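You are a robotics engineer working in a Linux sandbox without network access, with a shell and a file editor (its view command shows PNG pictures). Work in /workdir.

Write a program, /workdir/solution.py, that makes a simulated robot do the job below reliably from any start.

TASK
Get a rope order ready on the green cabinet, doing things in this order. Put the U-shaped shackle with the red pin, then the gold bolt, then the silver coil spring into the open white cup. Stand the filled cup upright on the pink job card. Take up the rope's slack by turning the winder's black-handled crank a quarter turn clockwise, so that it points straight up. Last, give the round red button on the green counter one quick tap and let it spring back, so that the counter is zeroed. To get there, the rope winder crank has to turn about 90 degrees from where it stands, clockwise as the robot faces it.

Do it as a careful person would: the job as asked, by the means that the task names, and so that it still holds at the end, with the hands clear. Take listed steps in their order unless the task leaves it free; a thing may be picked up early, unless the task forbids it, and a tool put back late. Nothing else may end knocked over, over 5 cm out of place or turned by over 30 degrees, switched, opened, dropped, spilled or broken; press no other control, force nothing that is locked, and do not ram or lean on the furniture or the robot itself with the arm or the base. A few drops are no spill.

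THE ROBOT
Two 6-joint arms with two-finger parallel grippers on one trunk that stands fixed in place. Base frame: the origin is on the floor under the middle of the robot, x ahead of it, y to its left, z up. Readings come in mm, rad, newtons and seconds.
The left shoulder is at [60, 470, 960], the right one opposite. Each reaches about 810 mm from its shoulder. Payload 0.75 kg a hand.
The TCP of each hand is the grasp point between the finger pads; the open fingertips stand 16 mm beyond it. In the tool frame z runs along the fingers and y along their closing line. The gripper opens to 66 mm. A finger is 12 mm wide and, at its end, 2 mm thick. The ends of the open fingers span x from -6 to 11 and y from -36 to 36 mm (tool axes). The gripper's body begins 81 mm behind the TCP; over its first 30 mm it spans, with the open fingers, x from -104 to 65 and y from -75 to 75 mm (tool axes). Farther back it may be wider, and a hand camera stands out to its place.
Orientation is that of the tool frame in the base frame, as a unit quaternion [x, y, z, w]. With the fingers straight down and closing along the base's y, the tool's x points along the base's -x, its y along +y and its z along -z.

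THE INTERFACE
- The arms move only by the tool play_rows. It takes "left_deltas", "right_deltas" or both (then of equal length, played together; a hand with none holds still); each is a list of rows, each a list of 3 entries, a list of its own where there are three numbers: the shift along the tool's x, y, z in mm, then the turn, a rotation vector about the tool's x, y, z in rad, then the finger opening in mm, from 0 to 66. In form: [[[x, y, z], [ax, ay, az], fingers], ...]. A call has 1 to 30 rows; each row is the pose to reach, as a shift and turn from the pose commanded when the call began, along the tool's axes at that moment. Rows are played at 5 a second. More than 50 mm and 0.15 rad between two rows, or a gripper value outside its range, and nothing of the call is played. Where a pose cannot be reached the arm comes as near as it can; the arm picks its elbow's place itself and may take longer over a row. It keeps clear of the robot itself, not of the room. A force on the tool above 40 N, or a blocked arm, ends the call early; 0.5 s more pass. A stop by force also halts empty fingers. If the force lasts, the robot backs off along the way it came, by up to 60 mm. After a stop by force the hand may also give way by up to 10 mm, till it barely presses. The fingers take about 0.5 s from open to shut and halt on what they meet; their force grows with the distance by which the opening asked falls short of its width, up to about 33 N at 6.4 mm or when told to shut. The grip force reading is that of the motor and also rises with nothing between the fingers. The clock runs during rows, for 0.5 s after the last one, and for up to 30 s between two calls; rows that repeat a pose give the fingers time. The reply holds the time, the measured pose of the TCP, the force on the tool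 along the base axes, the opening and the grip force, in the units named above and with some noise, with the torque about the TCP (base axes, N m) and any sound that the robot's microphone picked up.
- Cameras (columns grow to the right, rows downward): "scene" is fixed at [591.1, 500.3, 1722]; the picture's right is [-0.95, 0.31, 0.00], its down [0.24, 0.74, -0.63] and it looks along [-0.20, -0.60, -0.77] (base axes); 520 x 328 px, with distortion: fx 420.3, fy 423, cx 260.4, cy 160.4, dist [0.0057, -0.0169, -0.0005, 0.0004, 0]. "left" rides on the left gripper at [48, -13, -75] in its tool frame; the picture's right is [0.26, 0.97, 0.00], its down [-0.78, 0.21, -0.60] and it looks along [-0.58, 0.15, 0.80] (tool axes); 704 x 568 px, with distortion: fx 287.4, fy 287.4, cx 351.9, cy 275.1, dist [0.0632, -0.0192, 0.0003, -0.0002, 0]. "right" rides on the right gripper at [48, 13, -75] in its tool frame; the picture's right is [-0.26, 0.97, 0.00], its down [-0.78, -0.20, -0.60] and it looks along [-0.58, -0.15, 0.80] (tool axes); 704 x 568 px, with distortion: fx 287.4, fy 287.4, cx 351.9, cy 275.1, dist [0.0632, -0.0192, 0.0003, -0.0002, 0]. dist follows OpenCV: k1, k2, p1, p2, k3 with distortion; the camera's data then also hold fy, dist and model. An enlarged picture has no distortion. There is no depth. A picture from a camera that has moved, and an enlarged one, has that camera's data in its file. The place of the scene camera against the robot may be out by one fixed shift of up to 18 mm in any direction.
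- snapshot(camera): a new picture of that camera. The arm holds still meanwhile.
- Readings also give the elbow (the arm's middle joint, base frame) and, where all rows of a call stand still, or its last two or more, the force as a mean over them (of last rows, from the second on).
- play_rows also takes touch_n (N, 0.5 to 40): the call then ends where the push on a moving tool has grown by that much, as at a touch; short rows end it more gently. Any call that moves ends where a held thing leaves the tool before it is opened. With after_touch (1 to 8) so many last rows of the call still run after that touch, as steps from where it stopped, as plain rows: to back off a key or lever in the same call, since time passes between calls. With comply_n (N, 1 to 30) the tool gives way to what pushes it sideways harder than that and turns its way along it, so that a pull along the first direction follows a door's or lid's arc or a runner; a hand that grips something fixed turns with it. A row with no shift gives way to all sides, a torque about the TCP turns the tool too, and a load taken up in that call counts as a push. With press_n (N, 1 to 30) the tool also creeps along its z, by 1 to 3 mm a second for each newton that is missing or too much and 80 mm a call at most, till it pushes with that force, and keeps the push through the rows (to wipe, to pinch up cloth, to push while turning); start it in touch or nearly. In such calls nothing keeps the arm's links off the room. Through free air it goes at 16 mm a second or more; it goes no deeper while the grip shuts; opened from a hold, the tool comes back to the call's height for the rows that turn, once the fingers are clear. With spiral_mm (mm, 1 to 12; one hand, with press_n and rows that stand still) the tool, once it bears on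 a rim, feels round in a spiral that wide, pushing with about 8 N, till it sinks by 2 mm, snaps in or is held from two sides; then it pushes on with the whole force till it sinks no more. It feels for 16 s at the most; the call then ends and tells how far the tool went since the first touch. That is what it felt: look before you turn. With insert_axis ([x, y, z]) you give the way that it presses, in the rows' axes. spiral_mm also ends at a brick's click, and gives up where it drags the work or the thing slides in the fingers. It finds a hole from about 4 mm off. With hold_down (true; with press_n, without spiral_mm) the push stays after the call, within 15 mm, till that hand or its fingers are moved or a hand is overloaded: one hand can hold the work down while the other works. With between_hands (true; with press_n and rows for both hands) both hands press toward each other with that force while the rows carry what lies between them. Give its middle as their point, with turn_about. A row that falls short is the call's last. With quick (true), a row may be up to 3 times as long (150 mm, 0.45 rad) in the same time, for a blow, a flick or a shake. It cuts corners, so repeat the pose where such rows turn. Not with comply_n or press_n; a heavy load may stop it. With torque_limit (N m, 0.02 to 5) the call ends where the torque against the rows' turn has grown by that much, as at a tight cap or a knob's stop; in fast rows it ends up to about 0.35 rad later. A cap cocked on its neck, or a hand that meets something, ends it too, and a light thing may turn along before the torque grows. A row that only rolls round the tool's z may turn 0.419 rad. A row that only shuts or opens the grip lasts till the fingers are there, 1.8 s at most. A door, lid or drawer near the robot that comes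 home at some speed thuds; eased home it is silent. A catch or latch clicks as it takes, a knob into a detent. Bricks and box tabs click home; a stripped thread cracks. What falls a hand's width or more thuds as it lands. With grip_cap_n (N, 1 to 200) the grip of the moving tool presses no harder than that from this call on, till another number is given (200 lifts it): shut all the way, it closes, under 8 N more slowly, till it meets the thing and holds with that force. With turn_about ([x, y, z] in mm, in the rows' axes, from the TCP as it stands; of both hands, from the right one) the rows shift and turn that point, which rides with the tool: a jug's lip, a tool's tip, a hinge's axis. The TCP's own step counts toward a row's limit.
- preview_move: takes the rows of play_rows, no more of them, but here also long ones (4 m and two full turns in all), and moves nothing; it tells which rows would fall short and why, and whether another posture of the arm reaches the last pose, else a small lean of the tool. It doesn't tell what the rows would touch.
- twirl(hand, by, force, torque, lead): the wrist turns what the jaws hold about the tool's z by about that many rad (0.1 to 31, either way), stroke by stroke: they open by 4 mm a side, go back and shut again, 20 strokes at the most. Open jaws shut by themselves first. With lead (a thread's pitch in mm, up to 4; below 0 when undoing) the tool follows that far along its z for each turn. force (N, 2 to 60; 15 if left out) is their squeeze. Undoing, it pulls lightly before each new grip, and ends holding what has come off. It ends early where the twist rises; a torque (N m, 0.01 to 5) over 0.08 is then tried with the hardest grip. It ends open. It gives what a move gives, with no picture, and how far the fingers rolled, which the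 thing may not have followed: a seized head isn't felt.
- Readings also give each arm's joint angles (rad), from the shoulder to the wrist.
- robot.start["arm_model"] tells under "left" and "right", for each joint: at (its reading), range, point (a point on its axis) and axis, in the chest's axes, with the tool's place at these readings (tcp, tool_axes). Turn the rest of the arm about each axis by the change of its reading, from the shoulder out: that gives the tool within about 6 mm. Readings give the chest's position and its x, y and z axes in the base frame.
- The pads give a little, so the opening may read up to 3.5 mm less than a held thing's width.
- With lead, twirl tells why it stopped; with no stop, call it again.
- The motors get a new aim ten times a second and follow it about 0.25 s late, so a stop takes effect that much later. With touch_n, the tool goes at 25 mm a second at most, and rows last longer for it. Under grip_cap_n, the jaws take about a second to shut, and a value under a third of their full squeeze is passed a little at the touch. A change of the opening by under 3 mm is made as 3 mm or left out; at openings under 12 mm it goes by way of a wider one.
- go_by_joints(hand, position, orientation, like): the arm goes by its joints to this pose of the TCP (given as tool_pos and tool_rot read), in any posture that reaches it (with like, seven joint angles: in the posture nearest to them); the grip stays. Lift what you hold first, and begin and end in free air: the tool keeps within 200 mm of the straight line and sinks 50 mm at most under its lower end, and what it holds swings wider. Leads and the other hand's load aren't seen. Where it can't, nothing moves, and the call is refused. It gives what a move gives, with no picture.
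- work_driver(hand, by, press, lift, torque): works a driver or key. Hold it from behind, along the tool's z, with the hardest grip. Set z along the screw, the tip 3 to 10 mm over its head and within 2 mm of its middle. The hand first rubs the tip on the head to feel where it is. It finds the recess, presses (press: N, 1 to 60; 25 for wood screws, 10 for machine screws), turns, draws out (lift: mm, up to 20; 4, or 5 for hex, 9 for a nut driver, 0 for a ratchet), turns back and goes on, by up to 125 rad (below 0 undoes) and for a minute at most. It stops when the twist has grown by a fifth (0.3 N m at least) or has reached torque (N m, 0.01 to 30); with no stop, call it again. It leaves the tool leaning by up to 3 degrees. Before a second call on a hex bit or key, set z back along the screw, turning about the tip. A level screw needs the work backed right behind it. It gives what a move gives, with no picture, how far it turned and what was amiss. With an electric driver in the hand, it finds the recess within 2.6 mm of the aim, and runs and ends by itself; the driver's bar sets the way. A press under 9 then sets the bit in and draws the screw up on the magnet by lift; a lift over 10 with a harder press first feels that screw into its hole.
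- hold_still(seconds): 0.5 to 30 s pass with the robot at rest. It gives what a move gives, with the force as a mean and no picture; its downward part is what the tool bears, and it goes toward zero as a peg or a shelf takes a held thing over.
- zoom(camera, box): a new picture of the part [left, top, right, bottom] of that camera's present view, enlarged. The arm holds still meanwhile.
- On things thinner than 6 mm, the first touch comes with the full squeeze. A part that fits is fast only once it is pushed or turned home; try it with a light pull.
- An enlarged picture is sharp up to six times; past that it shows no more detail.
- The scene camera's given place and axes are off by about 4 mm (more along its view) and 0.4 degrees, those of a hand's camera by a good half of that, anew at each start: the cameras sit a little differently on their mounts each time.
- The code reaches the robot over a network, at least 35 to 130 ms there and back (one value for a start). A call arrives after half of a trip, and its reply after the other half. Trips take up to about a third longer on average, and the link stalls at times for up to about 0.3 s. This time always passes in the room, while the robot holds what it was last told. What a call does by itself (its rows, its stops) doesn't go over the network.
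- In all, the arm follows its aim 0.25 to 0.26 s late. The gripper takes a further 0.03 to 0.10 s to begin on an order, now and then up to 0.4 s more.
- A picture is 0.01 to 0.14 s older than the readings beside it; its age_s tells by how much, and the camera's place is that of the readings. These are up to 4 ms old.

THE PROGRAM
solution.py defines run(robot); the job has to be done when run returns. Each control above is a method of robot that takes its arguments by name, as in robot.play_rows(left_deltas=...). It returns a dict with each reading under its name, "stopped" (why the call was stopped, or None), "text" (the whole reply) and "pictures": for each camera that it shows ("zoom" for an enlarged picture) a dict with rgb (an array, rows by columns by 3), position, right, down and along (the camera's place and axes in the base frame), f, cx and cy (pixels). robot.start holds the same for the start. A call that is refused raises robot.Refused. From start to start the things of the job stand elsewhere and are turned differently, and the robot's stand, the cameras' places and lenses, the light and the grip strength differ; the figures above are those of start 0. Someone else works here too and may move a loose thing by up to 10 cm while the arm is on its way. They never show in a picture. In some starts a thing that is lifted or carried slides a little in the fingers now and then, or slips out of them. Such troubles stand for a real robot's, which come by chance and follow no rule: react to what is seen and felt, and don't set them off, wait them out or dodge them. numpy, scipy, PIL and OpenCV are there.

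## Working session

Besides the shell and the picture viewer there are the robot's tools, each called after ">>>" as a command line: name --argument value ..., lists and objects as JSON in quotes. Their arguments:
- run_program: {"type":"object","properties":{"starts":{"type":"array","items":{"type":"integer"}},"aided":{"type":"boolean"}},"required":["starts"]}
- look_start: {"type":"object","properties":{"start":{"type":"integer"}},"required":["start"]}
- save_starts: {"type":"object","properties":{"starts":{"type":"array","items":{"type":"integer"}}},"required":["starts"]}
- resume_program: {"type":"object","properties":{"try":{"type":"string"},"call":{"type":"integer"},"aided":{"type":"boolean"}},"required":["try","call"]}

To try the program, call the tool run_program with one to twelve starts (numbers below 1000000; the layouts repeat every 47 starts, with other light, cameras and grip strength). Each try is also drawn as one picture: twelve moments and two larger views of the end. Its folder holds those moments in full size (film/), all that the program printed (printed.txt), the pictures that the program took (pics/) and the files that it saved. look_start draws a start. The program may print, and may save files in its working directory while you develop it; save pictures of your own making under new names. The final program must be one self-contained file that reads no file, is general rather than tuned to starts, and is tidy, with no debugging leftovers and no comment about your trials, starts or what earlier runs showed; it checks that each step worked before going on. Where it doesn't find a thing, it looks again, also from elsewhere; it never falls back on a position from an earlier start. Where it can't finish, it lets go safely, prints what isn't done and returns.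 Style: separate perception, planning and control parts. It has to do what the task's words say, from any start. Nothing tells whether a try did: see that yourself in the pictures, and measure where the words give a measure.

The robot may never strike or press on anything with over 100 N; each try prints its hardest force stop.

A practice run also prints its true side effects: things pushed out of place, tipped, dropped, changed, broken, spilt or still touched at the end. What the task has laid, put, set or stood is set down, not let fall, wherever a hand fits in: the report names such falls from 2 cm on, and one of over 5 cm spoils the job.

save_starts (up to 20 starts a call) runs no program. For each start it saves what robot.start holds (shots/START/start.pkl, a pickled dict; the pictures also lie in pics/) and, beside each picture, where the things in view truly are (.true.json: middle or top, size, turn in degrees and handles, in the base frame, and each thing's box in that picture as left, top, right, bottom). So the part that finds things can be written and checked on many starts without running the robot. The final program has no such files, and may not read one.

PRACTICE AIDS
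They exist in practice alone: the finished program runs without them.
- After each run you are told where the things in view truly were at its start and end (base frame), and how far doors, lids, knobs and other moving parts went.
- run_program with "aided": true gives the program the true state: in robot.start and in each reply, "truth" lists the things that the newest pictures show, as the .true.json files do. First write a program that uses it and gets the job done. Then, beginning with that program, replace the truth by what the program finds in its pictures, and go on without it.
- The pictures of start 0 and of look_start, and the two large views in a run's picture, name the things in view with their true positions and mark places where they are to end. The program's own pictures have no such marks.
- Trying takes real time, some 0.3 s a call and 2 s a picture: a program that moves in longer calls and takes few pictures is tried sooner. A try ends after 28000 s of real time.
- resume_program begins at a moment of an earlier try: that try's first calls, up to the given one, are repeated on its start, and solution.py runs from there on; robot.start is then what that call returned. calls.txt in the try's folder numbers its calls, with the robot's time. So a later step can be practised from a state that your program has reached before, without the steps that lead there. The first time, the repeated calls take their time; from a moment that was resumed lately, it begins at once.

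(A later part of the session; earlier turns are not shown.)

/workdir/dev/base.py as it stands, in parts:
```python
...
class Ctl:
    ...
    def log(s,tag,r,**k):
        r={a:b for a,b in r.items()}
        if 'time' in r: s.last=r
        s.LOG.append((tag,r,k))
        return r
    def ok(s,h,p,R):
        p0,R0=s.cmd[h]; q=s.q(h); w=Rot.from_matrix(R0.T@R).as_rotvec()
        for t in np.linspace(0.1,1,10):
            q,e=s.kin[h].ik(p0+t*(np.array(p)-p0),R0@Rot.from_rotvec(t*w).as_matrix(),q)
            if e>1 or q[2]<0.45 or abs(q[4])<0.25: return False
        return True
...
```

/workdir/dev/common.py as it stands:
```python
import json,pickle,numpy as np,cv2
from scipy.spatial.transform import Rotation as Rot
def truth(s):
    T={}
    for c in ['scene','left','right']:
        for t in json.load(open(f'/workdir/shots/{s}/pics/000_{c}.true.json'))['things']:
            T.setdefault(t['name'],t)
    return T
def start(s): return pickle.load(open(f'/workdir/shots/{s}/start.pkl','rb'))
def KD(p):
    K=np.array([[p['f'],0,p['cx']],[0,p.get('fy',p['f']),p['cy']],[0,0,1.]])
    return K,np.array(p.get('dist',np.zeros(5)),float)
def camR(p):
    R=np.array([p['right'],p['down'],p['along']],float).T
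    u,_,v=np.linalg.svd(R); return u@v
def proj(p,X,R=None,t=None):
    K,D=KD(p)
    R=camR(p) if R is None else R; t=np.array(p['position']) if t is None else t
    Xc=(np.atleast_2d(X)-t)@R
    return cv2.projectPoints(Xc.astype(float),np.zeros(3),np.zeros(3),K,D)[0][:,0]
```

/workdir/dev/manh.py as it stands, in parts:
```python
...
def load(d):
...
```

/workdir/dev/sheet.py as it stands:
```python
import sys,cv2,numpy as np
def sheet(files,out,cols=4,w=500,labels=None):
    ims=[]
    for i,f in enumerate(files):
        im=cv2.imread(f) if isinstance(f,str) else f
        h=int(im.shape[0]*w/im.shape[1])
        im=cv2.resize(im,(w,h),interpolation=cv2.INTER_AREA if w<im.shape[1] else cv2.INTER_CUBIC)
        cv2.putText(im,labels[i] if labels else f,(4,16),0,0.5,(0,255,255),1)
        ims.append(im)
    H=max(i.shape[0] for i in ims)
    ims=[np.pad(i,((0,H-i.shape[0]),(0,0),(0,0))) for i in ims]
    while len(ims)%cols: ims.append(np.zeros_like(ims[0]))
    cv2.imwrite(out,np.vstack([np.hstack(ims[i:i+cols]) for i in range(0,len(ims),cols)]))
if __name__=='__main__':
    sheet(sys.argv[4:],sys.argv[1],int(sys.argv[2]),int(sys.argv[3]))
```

```bash
cd /workdir/dev; cat > t2.py <<'E'
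from common import *
np.set_printoptions(precision=2,suppress=True,linewidth=170)
out={c:[] for c in ('scene','left','right')}
for s in range(60):
    d=start(s); T=truth(s)
    if 'rope winder crank' in T: pv=np.array(T['rope winder crank']['pivot'])
    else: print('no crank',s); continue
    X=np.array([[x,y,880] for x in range(-140,-40,10) for y in range(-400,280,10)]+[[x,y,880] for x in range(-40,180,10) for y in range(-400,-140,10)])+[pv[0],pv[1],0]
    for c in out:
        p=d['pictures'][c]; Y=(X-p['position'])@camR(p); ok=(Y[:,2]>50)&(np.abs(Y[:,:2]/Y[:,2:]).max(1)<1.3)
        if ok.sum()<30: continue
        uv=proj(p,X[ok]).round().astype(int); H,W=p['rgb'].shape[:2]
        uv=uv[(uv[:,0]>=0)&(uv[:,0]<W)&(uv[:,1]>=0)&(uv[:,1]<H)]
        if len(uv)<30: continue
        px=p['rgb'][uv[:,1],uv[:,0]].astype(float)+1; px=px[px[:,1]>80]
        if len(px)<30: continue
        f=np.c_[np.log(px[:,0]/px[:,1]),np.log(px[:,2]/px[:,1]),px[:,1]]
        out[c].append(np.r_[s,np.median(f,0),np.percentile(f,80,axis=0)-np.percentile(f,20,axis=0)])
for c in out:
    a=np.array(out[c]); print(c,len(a)); print(np.percentile(a[:,1:],[0,5,50,95,100],axis=0))
E
python3 t2.py
```

```text
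scene 60
[[ -0.12  -0.29 122.     0.02   0.02  15.  ]
 [ -0.11  -0.26 126.     0.03   0.03  16.  ]
 [ -0.03  -0.21 153.5    0.04   0.09  23.  ]
 [  0.01  -0.13 185.3    0.07   0.18  34.  ]
 [  0.04  -0.11 208.     0.1    0.22  38.  ]]
left 59
[[ -0.11  -0.3  137.     0.01   0.01   6.  ]
 [ -0.1   -0.25 140.     0.01   0.02   8.92]
 [ -0.04  -0.2  179.     0.02   0.02  17.  ]
 [ -0.    -0.14 231.65   0.03   0.04  32.  ]
 [  0.02  -0.12 245.     0.05   0.05  41.  ]]
right 60
[[ -0.15  -0.28 115.     0.01   0.02  14.  ]
 [ -0.09  -0.27 138.9    0.02   0.02  15.95]
 [ -0.03  -0.21 165.75   0.03   0.15  23.7 ]
 [  0.02  -0.15 204.05   0.09   0.21  34.29]
 [  0.06  -0.13 240.5    0.42   0.35  43.  ]]
```

```bash
mkdir -p /workdir/src; cd /workdir/src
cat > 00_head.py <<'E'
"""Get a rope order ready: fill the cup, stand it on the job card, turn the crank, zero the counter.

Lengths are in mm, angles in rad. Everything is worked out in the station frame: the base frame's
axes, with the origin on the floor under the crank's pivot. Where that lies is found in the pictures.
"""
import itertools
from dataclasses import dataclass

import cv2
import numpy as np
from scipy import ndimage, optimize
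from scipy.spatial.transform import Rotation

# ======================================================================================
# Geometry
# ======================================================================================
X, Y, Z = np.eye(3)


def about(axis, angle):
    """Rotation matrices about coordinate axis 0, 1 or 2, for one angle or an array of them."""
    angle = np.asarray(angle, float)
    i, j = (axis + 1) % 3, (axis + 2) % 3
    rot = np.zeros(angle.shape + (3, 3))
    rot[..., axis, axis] = 1
    rot[..., i, i] = rot[..., j, j] = np.cos(angle)
    rot[..., j, i] = np.sin(angle)
    rot[..., i, j] = -np.sin(angle)
    return rot


def from_rotvec(vector):
    return Rotation.from_rotvec(vector).as_matrix()


def to_rotvec(rot):
    return Rotation.from_matrix(rot).as_rotvec()


def norm(vector):
    return np.linalg.norm(vector, axis=-1)


def unit(vector):
    return vector / np.maximum(norm(vector), 1e-9)[..., None]


def heading(angle):
    """Level unit vectors at these angles from x."""
    return np.stack([np.cos(angle), np.sin(angle), np.zeros_like(angle)], -1)


def at_height(point, z):
    return np.array([point[0], point[1], z], float)


def grid(*axes):
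    """All combinations of the given values, one a row."""
    return np.stack(np.meshgrid(*axes, indexing='ij'), -1).reshape(-1, len(axes)).astype(float)


class Box:
    """A box along the station's axes."""

    def __init__(self, x, y, z):
        self.low, self.high = np.array([x, y, z], float).T

    def distance(self, points):
        out = np.maximum(self.low - points, points - self.high)
        return norm(np.maximum(out, 0)) + np.minimum(out.max(-1), 0)

    def outline(self):
        return grid(*zip(self.low, self.high))


class Rod:
    """A cylinder between two points."""

    def __init__(self, start, end, radius):
        start, end = np.array(start, float), np.array(end, float)
        self.middle, self.axis = (start + end) / 2, unit(end - start)
        self.half, self.radius = norm(end - start) / 2, radius

    def distance(self, points):
        offset = points - self.middle
        along = offset @ self.axis
        across = np.sqrt(np.maximum((offset ** 2).sum(-1) - along ** 2, 0)) - self.radius
        along = np.abs(along) - self.half
        return np.hypot(np.maximum(across, 0), np.maximum(along, 0)) + np.minimum(np.maximum(across, along), 0)

    def outline(self):
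        u = unit(np.cross(self.axis, Z if abs(self.axis[2]) < 0.9 else X))
        angle = np.linspace(0, 2 * np.pi, 20, endpoint=False)[:, None]
        ring = self.middle + self.radius * (np.cos(angle) * u + np.sin(angle) * np.cross(self.axis, u))
        return np.vstack([ring - self.half * self.axis, ring + self.half * self.axis])


E
cat > 10_model.py <<'E'
# ======================================================================================
# Shapes of the station and of the robot
# ======================================================================================
TOP = 880.0
CABINET = Box((-170, 220), (-440, 315), (0, TOP))
PLATE = Box((-20, 160), (-80, 250), (TOP, 900))
FLANGES = Box((-20, 160), (-100, 270), (TOP, 884))
COUNTER = Box((0, 80), (125, 245), (900, 1005))
BUTTON = np.array([-15.0, 185.0, 935.0])
PIVOT = np.array([0.0, 0.0, 1050.0])
CRANK_RADIUS = 70.0
WINDER = [
    COUNTER,
    Box((135, 160), (-25, 25), (900, 1080)),            # post
    Rod((12, 0, 1050), (128, 0, 1050), 50),             # drum
    Rod((-8, 0, 1050), (12, 0, 1050), 15),              # hub
    Rod((58, 190, 1180), (162, 190, 1180), 102),        # reel
    Rod((60, 0, 1003), (60, 130, 1003), 8),             # rope
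]
SURROUNDINGS = [
    Box((230, 600), (-2000, 2000), (0, 2500)),          # wall
    Box((-220, 230), (-1500, -480), (0, 905)),          # cabinet on the right
    Box((-120, 230), (-1500, -555), (0, 965)),          # bins on it
    Box((55, 230), (-1500, -510), (1185, 1700)),        # organiser on the wall
    Box((-200, 230), (395, 1500), (0, 1900)),           # shelf on the left
]

# Cross-sections of a finger along the tool's z: z, x from, x to, inner and outer y beyond the opening.
FINGER = np.array([[16, -2, 10, 0, 2], [-20, -15, 17, 3, 17], [-40, -21, 20, 5, 24],
                   [-48, -23, 28, 6, 25], [-58, -24, 28, 6, 25], [-78, -20, 20, 6, 25]], float)
TIP = np.array([4.0, 0.0, 16.0])
WIDE_OPEN = 66.0


def finger_corners(section, side, opening):
    z, *xs, inner, outer = section
    return grid(xs, side * (opening / 2 + np.array([inner, outer])), [z])


class Kinematics:
    """One arm in closed form: yaw, shoulder, elbow and a spherical wrist, upright at zero."""
    JOINTS = [0, 1, 3, 4, 5, 6]

    def __init__(self, model, chest):
        points = np.array(model['point'], float) + chest
        self.shoulder, elbow, wrist = points[[1, 3, 5]]
        self.upper, self.fore = norm(elbow - self.shoulder), norm(wrist - elbow)
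        self.hand = norm(np.array(model['tcp']) + chest - wrist)
        side = np.sign(model['axis'][0][2])
        self.signs = np.array([side, 1, 1, side, 1, side])
        self.low, self.high = np.array(model['range'], float)[self.JOINTS].T
        angles = self.angles(model['at'])
        reach = elbow - self.shoulder
        self.bend = np.arctan2(reach @ heading(angles[0]), reach[2]) - angles[1]

    def angles(self, reading):
        return np.array(reading, float)[self.JOINTS] * self.signs

    def links(self, q):
        """Elbow, wrist, TCP and the tool's axes for joint angles (..., 6)."""
        yaw = about(2, q[..., 0])
        elbow = self.shoulder + self.upper * (yaw @ about(1, q[..., 1] + self.bend))[..., 2]
        forearm = yaw @ about(1, q[..., 1] + q[..., 2])
        wrist = elbow + self.fore * forearm[..., 2]
        rot = forearm @ about(2, q[..., 3]) @ about(1, q[..., 4]) @ about(2, q[..., 5])
        return elbow, wrist, wrist + self.hand * rot[..., 2], rot

    def forward(self, q):
        return self.links(q)[2:]

    def inverse(self, pos, rot):
        """Joint angles with the elbow up and the wrist bent down; out of reach, the arm is straight."""
        wrist = pos - self.hand * rot[..., 2] - self.shoulder
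        out, span = np.hypot(wrist[..., 0], wrist[..., 1]), norm(wrist)
        cosine = (span ** 2 - self.upper ** 2 - self.fore ** 2) / (2 * self.upper * self.fore)
        fold = np.arccos(np.clip(cosine, -1, 1))
        lean = np.arctan2(out, wrist[..., 2]) - np.arctan2(self.fore * np.sin(fold),
                                                          self.upper + self.fore * np.cos(fold))
        yaw = np.arctan2(wrist[..., 1], wrist[..., 0])
        rest = np.swapaxes(about(2, yaw) @ about(1, lean + fold), -1, -2) @ rot
        return np.stack(np.broadcast_arrays(
            yaw, lean - self.bend, fold + self.bend, np.arctan2(rest[..., 1, 2], rest[..., 0, 2]),
            np.arccos(np.clip(rest[..., 2, 2], -1, 1)), np.arctan2(rest[..., 2, 1], -rest[..., 2, 0])), -1)


E
cat > 20_calib.py <<'E'
# ======================================================================================
# Perception: pictures, and where the cameras truly are
# ======================================================================================
class View:
    """An undistorted picture with the pose of its camera."""
    TABLE_HUE = np.array([-0.04, -0.20])

    def __init__(self, picture):
        self.f, self.centre = picture['f'], np.array([picture['cx'], picture['cy']])
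        lens = np.array([[self.f, 0, picture['cx']], [0, picture.get('fy', self.f), picture['cy']], [0, 0, 1]])
        ideal = np.array([[self.f, 0, picture['cx']], [0, self.f, picture['cy']], [0, 0, 1]])
        raw = np.ascontiguousarray(picture['rgb'][..., :3], np.uint8)
        self.size = raw.shape[1::-1]
        maps = cv2.initUndistortRectifyMap(lens, np.array(picture.get('dist', np.zeros(5)), float), None,
                                           ideal, self.size, cv2.CV_32FC1)
        self.rgb = cv2.remap(raw, *maps, cv2.INTER_LINEAR, borderMode=cv2.BORDER_REPLICATE).astype(np.float32)
        self.valid = (maps[0] > 1) & (maps[0] < self.size[0] - 2) & (maps[1] > 1) & (maps[1] < self.size[1] - 2)
        self.pos = np.array(picture['position'], float)
        self.rot = Rotation.from_matrix(np.array([picture[k] for k in ('right', 'down', 'along')]).T).as_matrix()
        self.tint = None

    def project(self, points):
        """Pixels of points (..., 3); those behind the camera land far outside the picture."""
        local = (points - self.pos) @ self.rot
        return np.clip(local[..., :2] / np.maximum(local[..., 2:], 0.5) * self.f + self.centre, -2e4, 2e4)

    def rays(self, pixels):
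        flat = (pixels - self.centre) / self.f
        return unit(np.concatenate([flat, np.ones(flat.shape[:-1] + (1,))], -1)) @ self.rot.T

    def sample(self, image, pixels):
        """Values of an image at pixels (rows, columns, 2), zero outside it."""
        return cv2.remap(image.astype(np.float32, copy=False), pixels.astype(np.float32), None, cv2.INTER_LINEAR)

    def cover(self, bodies, margin):
        """Mask of the pixels that convex bodies, each given by its corners, hide."""
        mask = np.zeros(self.valid.shape, np.uint8)
        for corners in bodies:
            depth = (corners - self.pos) @ self.rot[:, 2] - 5
            front, back = depth > 0, depth <= 0
            if front.any():
                share = (depth[front, None] / (depth[front, None] - depth[back]))[..., None]
                cut = corners[front, None] + share * (corners[back] - corners[front, None])
                pixels = self.project(np.vstack([corners[front], cut.reshape(-1, 3)]))
                cv2.fillConvexPoly(mask, cv2.convexHull(pixels.astype(np.int32)), 1)
        return cv2.dilate(mask, np.ones((2 * margin + 1,) * 2, np.uint8)) > 0

    def hide_fingers(self, pos, rot, opening):
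        bodies = [np.vstack([finger_corners(a, side, opening), finger_corners(b, side, opening)]) @ rot.T + pos
                  for side in (1, -1) for a, b in zip(FINGER, FINGER[1:])]
        self.valid &= ~self.cover(bodies, 14)

    def balance(self, region):
        """Set tint: each pixel's log red/green, log blue/green and log brightness against the cabinet's top."""
        log = np.log(cv2.GaussianBlur(self.rgb, (0, 0), 0.8) + 4)
        tint = np.dstack([log[..., 0] - log[..., 1], log[..., 2] - log[..., 1], log[..., 1]])
        some = tint[region & self.valid][::5]
        some = some[some[:, 2] > np.log(70)]
        table = np.r_[self.TABLE_HUE, np.log(165)]
        for width in (0.13, 0.09, 0.06, 0.04):
            near = some[norm(some[:, :2] - table[:2]) < width]
            if len(near) > 50:
                table = np.median(near, 0)
        self.tint = (tint - table).astype(np.float32)

    def table_green(self):
        red, blue, light = np.moveaxis(self.tint, -1, 0)
        return (np.hypot(red / 0.07, blue / 0.09) < 1) & (light > -0.9) & (light < 0.4)


class Lines:
    """The straight edges in a picture. Furniture and walls make most of them run along the base axes."""

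    def __init__(self, view):
        grey = cv2.cvtColor(view.rgb, cv2.COLOR_RGB2GRAY).astype(np.uint8)
        found = cv2.createLineSegmentDetector(cv2.LSD_REFINE_STD, 0.8, 0.6, 1.0).detect(grey)[0]
        ends = np.zeros((0, 2, 2)) if found is None else found.reshape(-1, 2, 2).astype(float)
        ends = ends[norm(ends[:, 1] - ends[:, 0]) > 18]
        red, green, blue = np.moveaxis(view.rgb, -1, 0)
        card = ndimage.binary_dilation((red > 1.2 * green) & (blue > green) & (red > 110), iterations=5)
        if len(ends):
            along = ends[:, :1] + np.linspace(0, 1, 9)[:, None] * (ends[:, 1:] - ends[:, :1])
            ends = ends[view.sample(view.valid & ~card, along).mean(1) > 0.7]
        self.length = norm(ends[:, 1] - ends[:, 0])
        self.sigma = np.hypot(0.5 / self.length, 0.002)
        rays = view.rays(ends) @ view.rot
        self.normal, self.middle = unit(np.cross(rays[:, 0], rays[:, 1])), unit(rays.sum(1))

    def misfit(self, rot):
        """For each line: its angle to the nearest axis, and how that changes as the camera turns."""
        normal, lever = self.normal @ rot.T, np.sqrt(np.maximum(1 - (self.middle @ rot.T) ** 2, 0.03))
        axis, row = np.abs(normal / lever).argmin(1), np.arange(len(normal))
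        return (normal / lever)[row, axis], np.cross(normal, np.eye(3)[axis]) / lever[row, axis, None]

    def best_turn(self, rot, covariance):
        """The turn of the camera, within its uncertainty, that brings the most lines onto the axes."""
        steps = np.arange(-3, 3.1, 1 / 3)
        whitened = grid(steps, steps, steps)
        turns = whitened @ np.linalg.cholesky(covariance).T
        blur = np.sqrt(np.trace(covariance) / 3) / 5
        lever = np.sqrt(np.maximum(1 - (self.middle @ rot.T) ** 2, 0.03))
        score = -2 * (whitened ** 2).sum(1)
        for normal, arm, sigma, length in zip(self.normal @ rot.T, lever, self.sigma, self.length):
            angle = np.abs((normal + np.cross(turns, normal)) / arm).min(1)
            score += np.sqrt(length) * np.exp(-0.5 * (angle / np.hypot(sigma, blur)) ** 2)
        return turns[score.argmax()], blur


# Borders of the cabinet's green top: axis across, place, side where the green is, extent, what stands there.
BORDERS = [
    (1, CABINET.low[1], 1, (-165, 215), None),
    (1, CABINET.high[1], -1, (-165, 215), None),
    (0, CABINET.high[0], -1, (-435, 310), None),
    (0, PLATE.low[0], -1, (-98, 268), PLATE),
    (1, FLANGES.low[1], -1, (-17, 157), FLANGES),
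    (1, FLANGES.high[1], 1, (-17, 157), FLANGES),
]


def border_points(camera):
    """Points on the borders as seen from this place, their direction, and the number of their border."""
    points, ways, numbers = [], [], []
    for number, (axis, place, side, extent, solid) in enumerate(BORDERS):
        from_green = (camera[axis] - place) * side > 0
        if from_green or solid:
            run = np.arange(*extent, 4.0)
            line = np.zeros((len(run), 3))
            line[:, axis], line[:, 1 - axis], line[:, 2] = place, run, TOP if from_green else solid.high[2]
            points.append(line)
            ways.append(np.tile(np.cross(np.eye(3)[axis] * side, Z), (len(run), 1)))
            numbers.append(np.full(len(run), number))
    return np.vstack(points), np.vstack(ways), np.concatenate(numbers)


def match_borders(view, green, clear, covariance):
    """Find the borders near where they should show: rows of d(pixel)/d(shift, turn), misses and numbers."""
    points, ways, numbers = border_points(view.pos)
    pixels = view.project(points)
    along = view.project(points + ways) - pixels
    keep = (view.sample(clear, pixels[None])[0] > 0.99) & (norm(along) > 0.15)
    if not keep.any():
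        return np.zeros((0, 6)), np.zeros(0), np.zeros(0, int)
    points, pixels, numbers, along = points[keep], pixels[keep], numbers[keep], unit(along[keep])
    across = np.c_[along[:, 1], -along[:, 0]]
    moves = [-e for e in np.eye(3)] + [np.cross(points - view.pos, e) for e in np.eye(3)]
    rows = np.stack([((view.project(points + 1e-3 * m) - pixels) * across).sum(1) * 1e3 for m in moves], 1)
    spread = np.sqrt(np.einsum('ni,ij,nj->n', rows, covariance, rows) + 1.5 ** 2)
    offsets = np.arange(-60, 61)
    strips = pixels[:, None] + offsets[:, None] * across[:, None]
    is_green, colour = view.sample(green, strips), view.sample(view.rgb, strips)
    inside, outside = [ndimage.correlate1d(is_green, k / k.sum(), mode='nearest') for k in
                       (1.0 * (np.arange(-8, 9) > 3), 1.0 * (np.arange(-6, 7) < 0))]
    usable = ndimage.minimum_filter1d(view.sample(clear, strips), 15) > 0.99
    step = norm(ndimage.gaussian_filter1d(colour, 1.0, axis=1, order=1))
    peak = (step == ndimage.maximum_filter1d(step, 7)) & (step > 3)
    score = (usable & peak & (inside > 0.75) & (outside < 0.25)) * np.exp(-0.5 * (offsets / spread[:, None]) ** 2)
    best, row = score.argmax(1).clip(1, len(offsets) - 2), np.arange(len(points))
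    before, top, after = (step[row, best + k] for k in (-1, 0, 1))
    miss = offsets[best] + 0.5 * (before - after) / np.minimum(before - 2 * top + after, -1e-6)
    keep = score[row, best] > 0.002
    return rows[keep], miss[keep], numbers[keep]


def locate_camera(view, covariance):
    """Move the view's camera to where lines and borders put it; returns the information that they gave."""
    lines, prior = Lines(view), np.linalg.inv(covariance)
    pos, rot = view.pos, view.rot
    turn, blur = lines.best_turn(rot, covariance[3:, 3:])
    change = covariance[:, 3:] @ np.linalg.solve(covariance[3:, 3:], turn)
    green = clear = None
    for round_, (slack, reach) in enumerate([(1, None), (0.5, None), (0.25, None), (0.1, 12), (0, 6), (0, 3),
                                             (0, 1.5), (0, 1), (0, 1)]):
        view.pos, view.rot = pos + change[:3], from_rotvec(change[3:]) @ rot
        angle, rows = lines.misfit(view.rot)
        sigma = np.hypot(lines.sigma, slack * blur)
        weight = 1 / sigma ** 2 / (1 + (angle / (2 * sigma)) ** 2) ** 2
        rows, miss = np.c_[np.zeros_like(rows), rows], -angle
        if reach:
            if green is None:
                view.balance(view.cover([CABINET.outline()[1::2]], 0))
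                green = view.table_green().astype(np.float32)
                clear = (view.valid & ~view.cover([s.outline() for s in WINDER], 6)).astype(np.float32)
                known = np.linalg.inv(prior + rows.T @ (weight[:, None] * rows))
            more, off, numbers = match_borders(view, green, clear, known)
            typical = np.array([np.median(off[numbers == n]) for n in numbers])
            fit = 1 / (1 + ((off - (typical if round_ < 5 else 0)) / (1.5 * reach)) ** 2) ** 2
            count = np.bincount(numbers, fit, len(BORDERS))[numbers]
            fit *= np.clip((count - 4) / 8, 0, 1) / (reach ** 2 * (0.3 + 0.1 * count))
            rows, miss, weight = np.vstack([rows, more]), np.r_[miss, off], np.r_[weight, fit]
        information = rows.T @ (weight[:, None] * rows)
        change = change + np.linalg.solve(information + prior, rows.T @ (weight * miss) - prior @ change)
        known = np.linalg.inv(information + prior)
    view.pos, view.rot = pos + change[:3], from_rotvec(change[3:]) @ rot
    return information, rows.T @ (weight * miss)


def find_station(views):
    """Rough place of the station in the base frame, from the outline of the green top, and a score."""
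    cell = 5.0
    xs, ys = np.arange(0, 1000, cell), np.arange(-950, 800, cell)
    cells = grid(xs, ys, [TOP]).reshape(len(xs), len(ys), 3)
    tx, ty = np.arange(-170, 261, cell), np.arange(-480, 356, cell)
    places = grid(tx, ty, [TOP]).reshape(len(tx), len(ty), 3)
    free = (CABINET.distance(places) <= 0) & (FLANGES.distance(places) > 0)
    template = np.where(free, np.exp(-ndimage.distance_transform_edt(free) * cell / 25), -1.5).astype(np.float32)
    score = 0
    for view in views:
        pixels = view.project(cells)
        view.balance(view.cover([grid((200, 800), (-700, 550), [TOP])], 0))
        green = view.sample(view.table_green() & view.valid, pixels)
        score = score + cv2.matchTemplate(green, template, cv2.TM_CCORR)
    i, j = np.unravel_index(score.argmax(), score.shape)
    return np.array([xs[i] - tx[0], ys[j] - ty[0], 0.0]), score.max()


class Calibration:
    """Turns an arm's readings into true poses in the station frame, learning from every picture.

    Unknowns: six joint offsets, the shift to the station frame, the camera's shift and turn on its mount.
    """
    SPREAD = np.r_[np.radians([0.6, 0.6, 0.6, 3, 3, 3]), 15, 15, 8, 1.5, 1.5, 1.5, np.radians([0.25] * 3)]
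    JITTER = np.diag(np.r_[0.7, 0.7, 0.7, np.radians([0.12] * 3)] ** 2)

    def __init__(self, kin, q, view):
        self.kin = kin
        pos, rot = kin.forward(q)
        self.mount = (rot.T @ (view.pos - pos), rot.T @ view.rot)
        self.start_at(np.zeros(3))

    def start_at(self, station):
        self.expected = np.r_[np.zeros(6), -station, np.zeros(6)]
        self.state, self.covariance = self.expected.copy(), np.diag(self.SPREAD ** 2)
        self.sightings = []

    def links(self, q):
        elbow, wrist, pos, rot = self.kin.links(q + self.state[:6])
        return elbow + self.state[6:9], wrist + self.state[6:9], pos + self.state[6:9], rot

    def tool(self, q):
        return self.links(q)[2:]

    def joints(self, pos, rot):
        """The readings at which the tool truly has this pose."""
        return self.kin.inverse(pos - self.state[6:9], rot) - self.state[:6]

    def camera(self, q, state):
        pos, rot = self.kin.forward(q + state[..., :6])
        place = pos + state[..., 6:9] + np.einsum('...ij,...j->...i', rot, self.mount[0] + state[..., 9:12])
        return place, rot @ from_rotvec(state[..., 12:]) @ self.mount[1]

    def linearise(self, q):
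        """The camera's pose, and its shift and turn for a change of each unknown."""
        pos, rot = self.camera(q, self.state)
        moved, turned = self.camera(q, self.state + 1e-5 * np.eye(len(self.state)))
        return pos, rot, np.c_[moved - pos, to_rotvec(turned @ rot.T)].T * 1e5

    def view(self, picture, opening):
        """The picture as a view with its true pose."""
        view = View(picture)
        rot = view.rot @ self.mount[1].T
        pos = view.pos - rot @ self.mount[0]
        view.hide_fingers(pos, rot, opening)
        view.q = self.kin.inverse(pos, rot)
        return view

    def learn(self, view):
        view.pos, view.rot, rows = self.linearise(view.q)
        information, pull = locate_camera(view, rows @ self.covariance @ rows.T + self.JITTER)
        damping = np.linalg.inv(np.eye(6) + information @ self.JITTER)
        self.sightings.append((view.q, view.pos, view.rot, damping @ information, damping @ pull))
        for _ in range(3):
            normal = np.diag(self.SPREAD ** -2.0)
            gradient = normal @ (self.expected - self.state)
            for q, seen_pos, seen_rot, information, pull in self.sightings:
                pos, rot, rows = self.linearise(q)
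                miss = np.r_[seen_pos - pos, to_rotvec(seen_rot @ rot.T)]
                weight = 1 / (1 + miss @ information @ miss / 30)
                normal += weight * rows.T @ information @ rows
                gradient += weight * rows.T @ (information @ miss + pull)
            self.covariance = np.linalg.inv(normal)
            self.state = self.state + self.covariance @ gradient


E
cd ../dev
cat > off.py <<'E'
import sys,glob,os,json,pickle,types
import numpy as np,cv2
from common import truth,start
from sheet import sheet
S=types.ModuleType('S'); sys.modules['S']=S
exec(compile(''.join(open(f).read() for f in sorted(glob.glob('/workdir/src/*.py'))),'S','exec'),S.__dict__)
np.set_printoptions(precision=2,suppress=True,linewidth=190)
def pic(f):
    p=json.load(open(f[:-4]+'.json')); p['rgb']=cv2.imread(f)[...,::-1]; return p
def bgr(v): return np.ascontiguousarray(v.rgb[...,::-1].clip(0,255).astype(np.uint8))
def draw_model(v,im=None):
    im=bgr(v) if im is None else im
    pts,_,_=S.border_points(v.pos)
    for u in v.project(pts): cv2.circle(im,tuple((u*8).astype(int)),8,(0,0,255),-1,cv2.LINE_AA,3)
    for s in S.WINDER:
        m=v.cover([s.outline()],0).astype(np.uint8)
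        cv2.drawContours(im,cv2.findContours(m,cv2.RETR_LIST,cv2.CHAIN_APPROX_SIMPLE)[0],-1,(255,255,0),1)
    return im
E
cat > t3.py <<'E'
from off import *
import time
s=int(sys.argv[1]); d=start(s); T=truth(s); pv=np.array(T['rope winder crank']['pivot'])*[1,1,0]
V,P=pickle.load(open(f'ba_{s}.pkl','rb')); out=[]
for h in ('right','left'):
    k=S.Kinematics(d['arm_model'][h],np.array(d['chest position'])); q=k.angles(d[h+'_joint angles'])
    print(k.forward(q)[0]-d[h+'_tool_pos'],k.inverse(*k.forward(q))-q,k.upper,k.fore,k.hand,k.bend)
    c=S.Calibration(k,q,S.View(d['pictures'][h])); c.start_at(pv+[10,-12,0])
    for v in V:
        if v['h']!=h: continue
        t0=time.time(); w=c.view(pic(v['f']),v['g']); pp,pr=c.camera(w.q,c.state); c.learn(w)
        print(os.path.basename(v['f']),'innov',w.pos-pp,np.degrees(S.to_rotvec(w.rot@pr.T)),'vs BA',w.pos+pv-v['ct'],np.degrees(S.to_rotvec(w.rot@v['Rt'].T)),v['nobs'],'%.2fs'%(time.time()-t0))
        out.append(draw_model(w))
    print(np.degrees(c.state[:6]),c.state[6:9]+pv,c.state[9:12],np.degrees(c.state[12:])); sd=np.sqrt(np.diag(c.covariance)); print(np.degrees(sd[:6]),sd[6:12],np.degrees(sd[12:]))
idx=[0,1,2,5,9,14,26,28,31,33,36,39]
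sheet([out[i] for i in idx],'../view/a.png',3,660,[str(i) for i in idx])
E
python3 t3.py 0
```

```text
[ 0.34  0.06 -0.01] [ 0.  0.  0.  0. -0.  0.] 305.83832330170793 300.0226158142082 199.80923402085295 0.1959737223392895
004_right.png innov [  5.   -11.95  -5.27] [ 0.31 -0.63  2.65] vs BA [  0.34  16.86 -23.81] [-0.   -0.01 -0.04] 8 0.16s
006_right.png innov [5.36 1.81 4.17] [-0.07 -0.06  0.01] vs BA [-1.98  0.99 -1.9 ] [ 0.04 -0.31 -0.11] 82 0.11s
009_right.png innov [ 1.66 -0.36  0.22] [0.09 0.18 0.21] vs BA [ 1.06  1.12 -1.6 ] [ 0.01 -0.06  0.07] 133 0.12s
011_right.png innov [-0.35 -1.19 -0.34] [-0.14 -0.13 -0.2 ] vs BA [-2.83  0.03  0.45] [-0.15 -0.08  0.18] 35 0.14s
013_right.png innov [ 1.05  0.54 -0.6 ] [0.11 0.06 0.06] vs BA [-1.3   2.26 -0.74] [-0.1  -0.12  0.07] 40 0.12s
016_right.png innov [ 0.22  0.63 -0.07] [0.13 0.15 0.01] vs BA [-0.72  0.86 -2.33] [ 0.   -0.2   0.08] 43 0.11s
019_right.png innov [0.   0.76 0.26] [-0.04  0.09 -0.05] vs BA [-2.41  2.23 -2.63] [-0.04 -0.25 -0.31] 44 0.10s
021_right.png innov [ 0.61 -0.8   0.95] [-0.12 -0.06 -0.02] vs BA [-0.36  1.61 -0.36] [-0.06 -0.02  0.08] 90 0.13s
024_right.png innov [0.86 0.68 0.55] [-0.04 -0.07 -0.05] vs BA [ 0.68 -0.62 -0.84] [ 0.17 -0.05 -0.01] 71 0.12s
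026_right.png innov [ 0.84 -0.03 -0.16] [-0.06 -0.06 -0.05] vs BA [-0.56  1.29 -2.14] [-0.01 -0.41 -0.07] 79 0.12s
028_right.png innov [-2.86 -0.3  -1.74] [0.03 0.14 0.11] vs BA [-3.91  1.24 -3.31] [-0.06 -0.02  0.14] 20 0.11s
031_right.png innov [ 0.15  0.   -0.15] [ 0.   -0.    0.02] vs BA [ 0.34  1.61 -1.73] [ 0.05 -0.14  0.09] 108 0.11s
033_right.png innov [0.66 0.29 0.02] [-0.06 -0.03 -0.08] vs BA [ 0.89  0.49 -0.89] [-0.04 -0.05 -0.1 ] 74 0.13s
036_right.png innov [0.1  0.1  0.24] [-0.08 -0.03  0.03] vs BA [ 0.32  1.07 -2.33] [ 0.14 -0.13  0.11] 114 0.11s
038_right.png innov [ 0.06  0.68 -0.15] [0.04 0.13 0.02] vs BA [ 0.83  1.65 -3.54] [-0.24 -0.09  0.07] 32 0.12s
041_right.png innov [ 0.5  -0.24  0.12] [ 0.03 -0.04  0.04] vs BA [-0.25  2.26 -2.29] [-0.04 -0.26  0.11] 77 0.10s
043_right.png innov [ 0.1  -0.1   0.03] [-0.05 -0.01  0.01] vs BA [ 1.72  1.78 -1.1 ] [-0.08  0.04 -0.  ] 139 0.13s
045_right.png innov [-0.   -0.26  0.17] [ 0.02  0.07 -0.03] vs BA [ 0.18  1.92 -2.09] [-0.29  0.08 -0.07] 42 0.11s
048_right.png innov [-2.35  0.04 -0.61] [-0.07  0.17  0.08] vs BA [-3.46  1.6  -3.6 ] [0.07 0.12 0.08] 20 0.13s
050_right.png innov [-0.12  0.99 -2.33] [ 0.04  0.01 -0.05] vs BA [ 1.98  1.05 -0.97] [0.04 0.02 0.01] 89 0.14s
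053_right.png innov [-0.06 -0.51  0.71] [-0.08 -0.02 -0.05] vs BA [-0.86  1.06 -1.71] [ 0.04 -0.13 -0.05] 118 0.14s
055_right.png innov [ 0.75 -0.3   0.13] [-0.03 -0.01 -0.07] vs BA [ 0.6   0.88 -0.47] [ 0.1  -0.05 -0.  ] 77 0.13s
057_right.png innov [ 0.28  0.35 -0.29] [ 0.09 -0.05 -0.  ] vs BA [ 0.52  1.17 -1.74] [-0.07 -0.12  0.05] 121 0.13s
060_right.png innov [ 0.25 -0.17 -0.36] [-0.11 -0.04 -0.1 ] vs BA [0.22 0.93 0.14] [ 0.04  0.05 -0.03] 54 0.15s
062_right.png innov [ 0.45 -0.63 -0.41] [-0.06 -0.03 -0.01] vs BA [1.62 1.95 1.64] [-0.1   0.5  -0.21] 64 0.11s
064_right.png innov [ 0.55 -0.14  1.02] [ 0.   -0.05  0.03] vs BA [-0.44  2.26 -1.8 ] [-0.26 -0.13  0.03] 139 0.14s
[-0.13  0.24 -0.2   0.89 -0.34 -2.98] [-2.43 -3.59  0.02] [-0.97  3.56  1.89] [ 0.15  0.03 -0.11]
[0.1  0.16 0.24 0.05 0.19 0.27] [0.82 0.82 1.54 0.35 0.42 0.93] [0.05 0.05 0.25]
[-0.08 -0.1  -0.18] [ 0. -0.  0. -0. -0.  0.] 305.85970640148065 299.99816666106483 199.7159482865603 0.19603484796563464
068_left.png innov [ 4.98 -3.13  4.6 ] [-0.12 -0.86 -0.57] vs BA [-3.1  11.21  2.7 ] [-0.04  0.04 -0.06] 76 0.14s
071_left.png innov [  3.26 -11.6   -4.8 ] [ 0.03  0.03 -0.03] vs BA [0.21 0.21 1.31] [-0.02  0.24  0.05] 33 0.13s
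073_left.png innov [ 0.93 -2.62 -1.11] [0.36 0.04 0.09] vs BA [ 2.24 -2.73 -0.56] [-0.18  0.22 -0.07] 41 0.14s
075_left.png innov [-0.48  1.49 -0.54] [ 0.05 -0.02 -0.06] vs BA [ 2.27 -4.64 -1.34] [0.21 0.21 0.26] 50 0.13s
078_left.png innov [-0.02  0.36 -0.34] [ 0.01 -0.03 -0.07] vs BA [ 1.73 -4.58 -2.33] [ 0.19 -0.03  0.13] 59 0.13s
080_left.png innov [0.13 0.29 0.29] [-0.16 -0.01  0.06] vs BA [ 1.66 -2.86 -1.79] [ 0.    0.02 -0.01] 39 0.13s
083_left.png innov [1.04 1.38 0.53] [-0.07 -0.07  0.03] vs BA [ 2.19  0.66 -2.87] [-0.07  0.03  0.01] 64 0.16s
085_left.png innov [-0.47  1.1   0.17] [-0.05 -0.09  0.01] vs BA [ 2.68 -2.1   0.06] [-0.    0.26  0.15] 33 0.13s
088_left.png innov [-0.61 -0.64  0.42] [-0.   -0.03 -0.03] vs BA [ 1.25 -1.27 -2.38] [-0.1  -0.06 -0.04] 90 0.17s
090_left.png innov [ 0.21 -0.51 -0.22] [-0.05 -0.01  0.05] vs BA [ 1.07 -1.55 -3.73] [-0.11 -0.26 -0.02] 22 0.16s
092_left.png innov [-0.08  0.25  0.45] [-0.05 -0.1   0.02] vs BA [ 1.7  -0.99 -2.94] [-0.12 -0.1  -0.02] 74 0.16s
095_left.png innov [-0.17 -0.06 -0.32] [-0.07 -0.09 -0.07] vs BA [ 1.52 -2.78 -2.6 ] [-0.12 -0.05  0.03] 43 0.15s
097_left.png innov [-0.31 -0.55  0.51] [-0.02  0.03 -0.  ] vs BA [ 1.28 -1.92 -2.71] [-0.08 -0.15  0.03] 62 0.14s
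099_left.png innov [ 1.53  1.1  -0.61] [ 0.09 -0.01  0.13] vs BA [ 2.85  0.47 -3.61] [0.03 0.01 0.04] 82 0.17s
[-0.1   0.23 -0.3   0.68 -0.45 -0.05] [-0.41 -0.97 -3.  ] [0.14 0.08 0.  ] [-0.19 -0.27 -0.  ]
[0.11 0.2  0.2  0.07 0.12 0.27] [0.95 1.13 1.15 0.56 0.59 0.85] [0.07 0.07 0.25]
```

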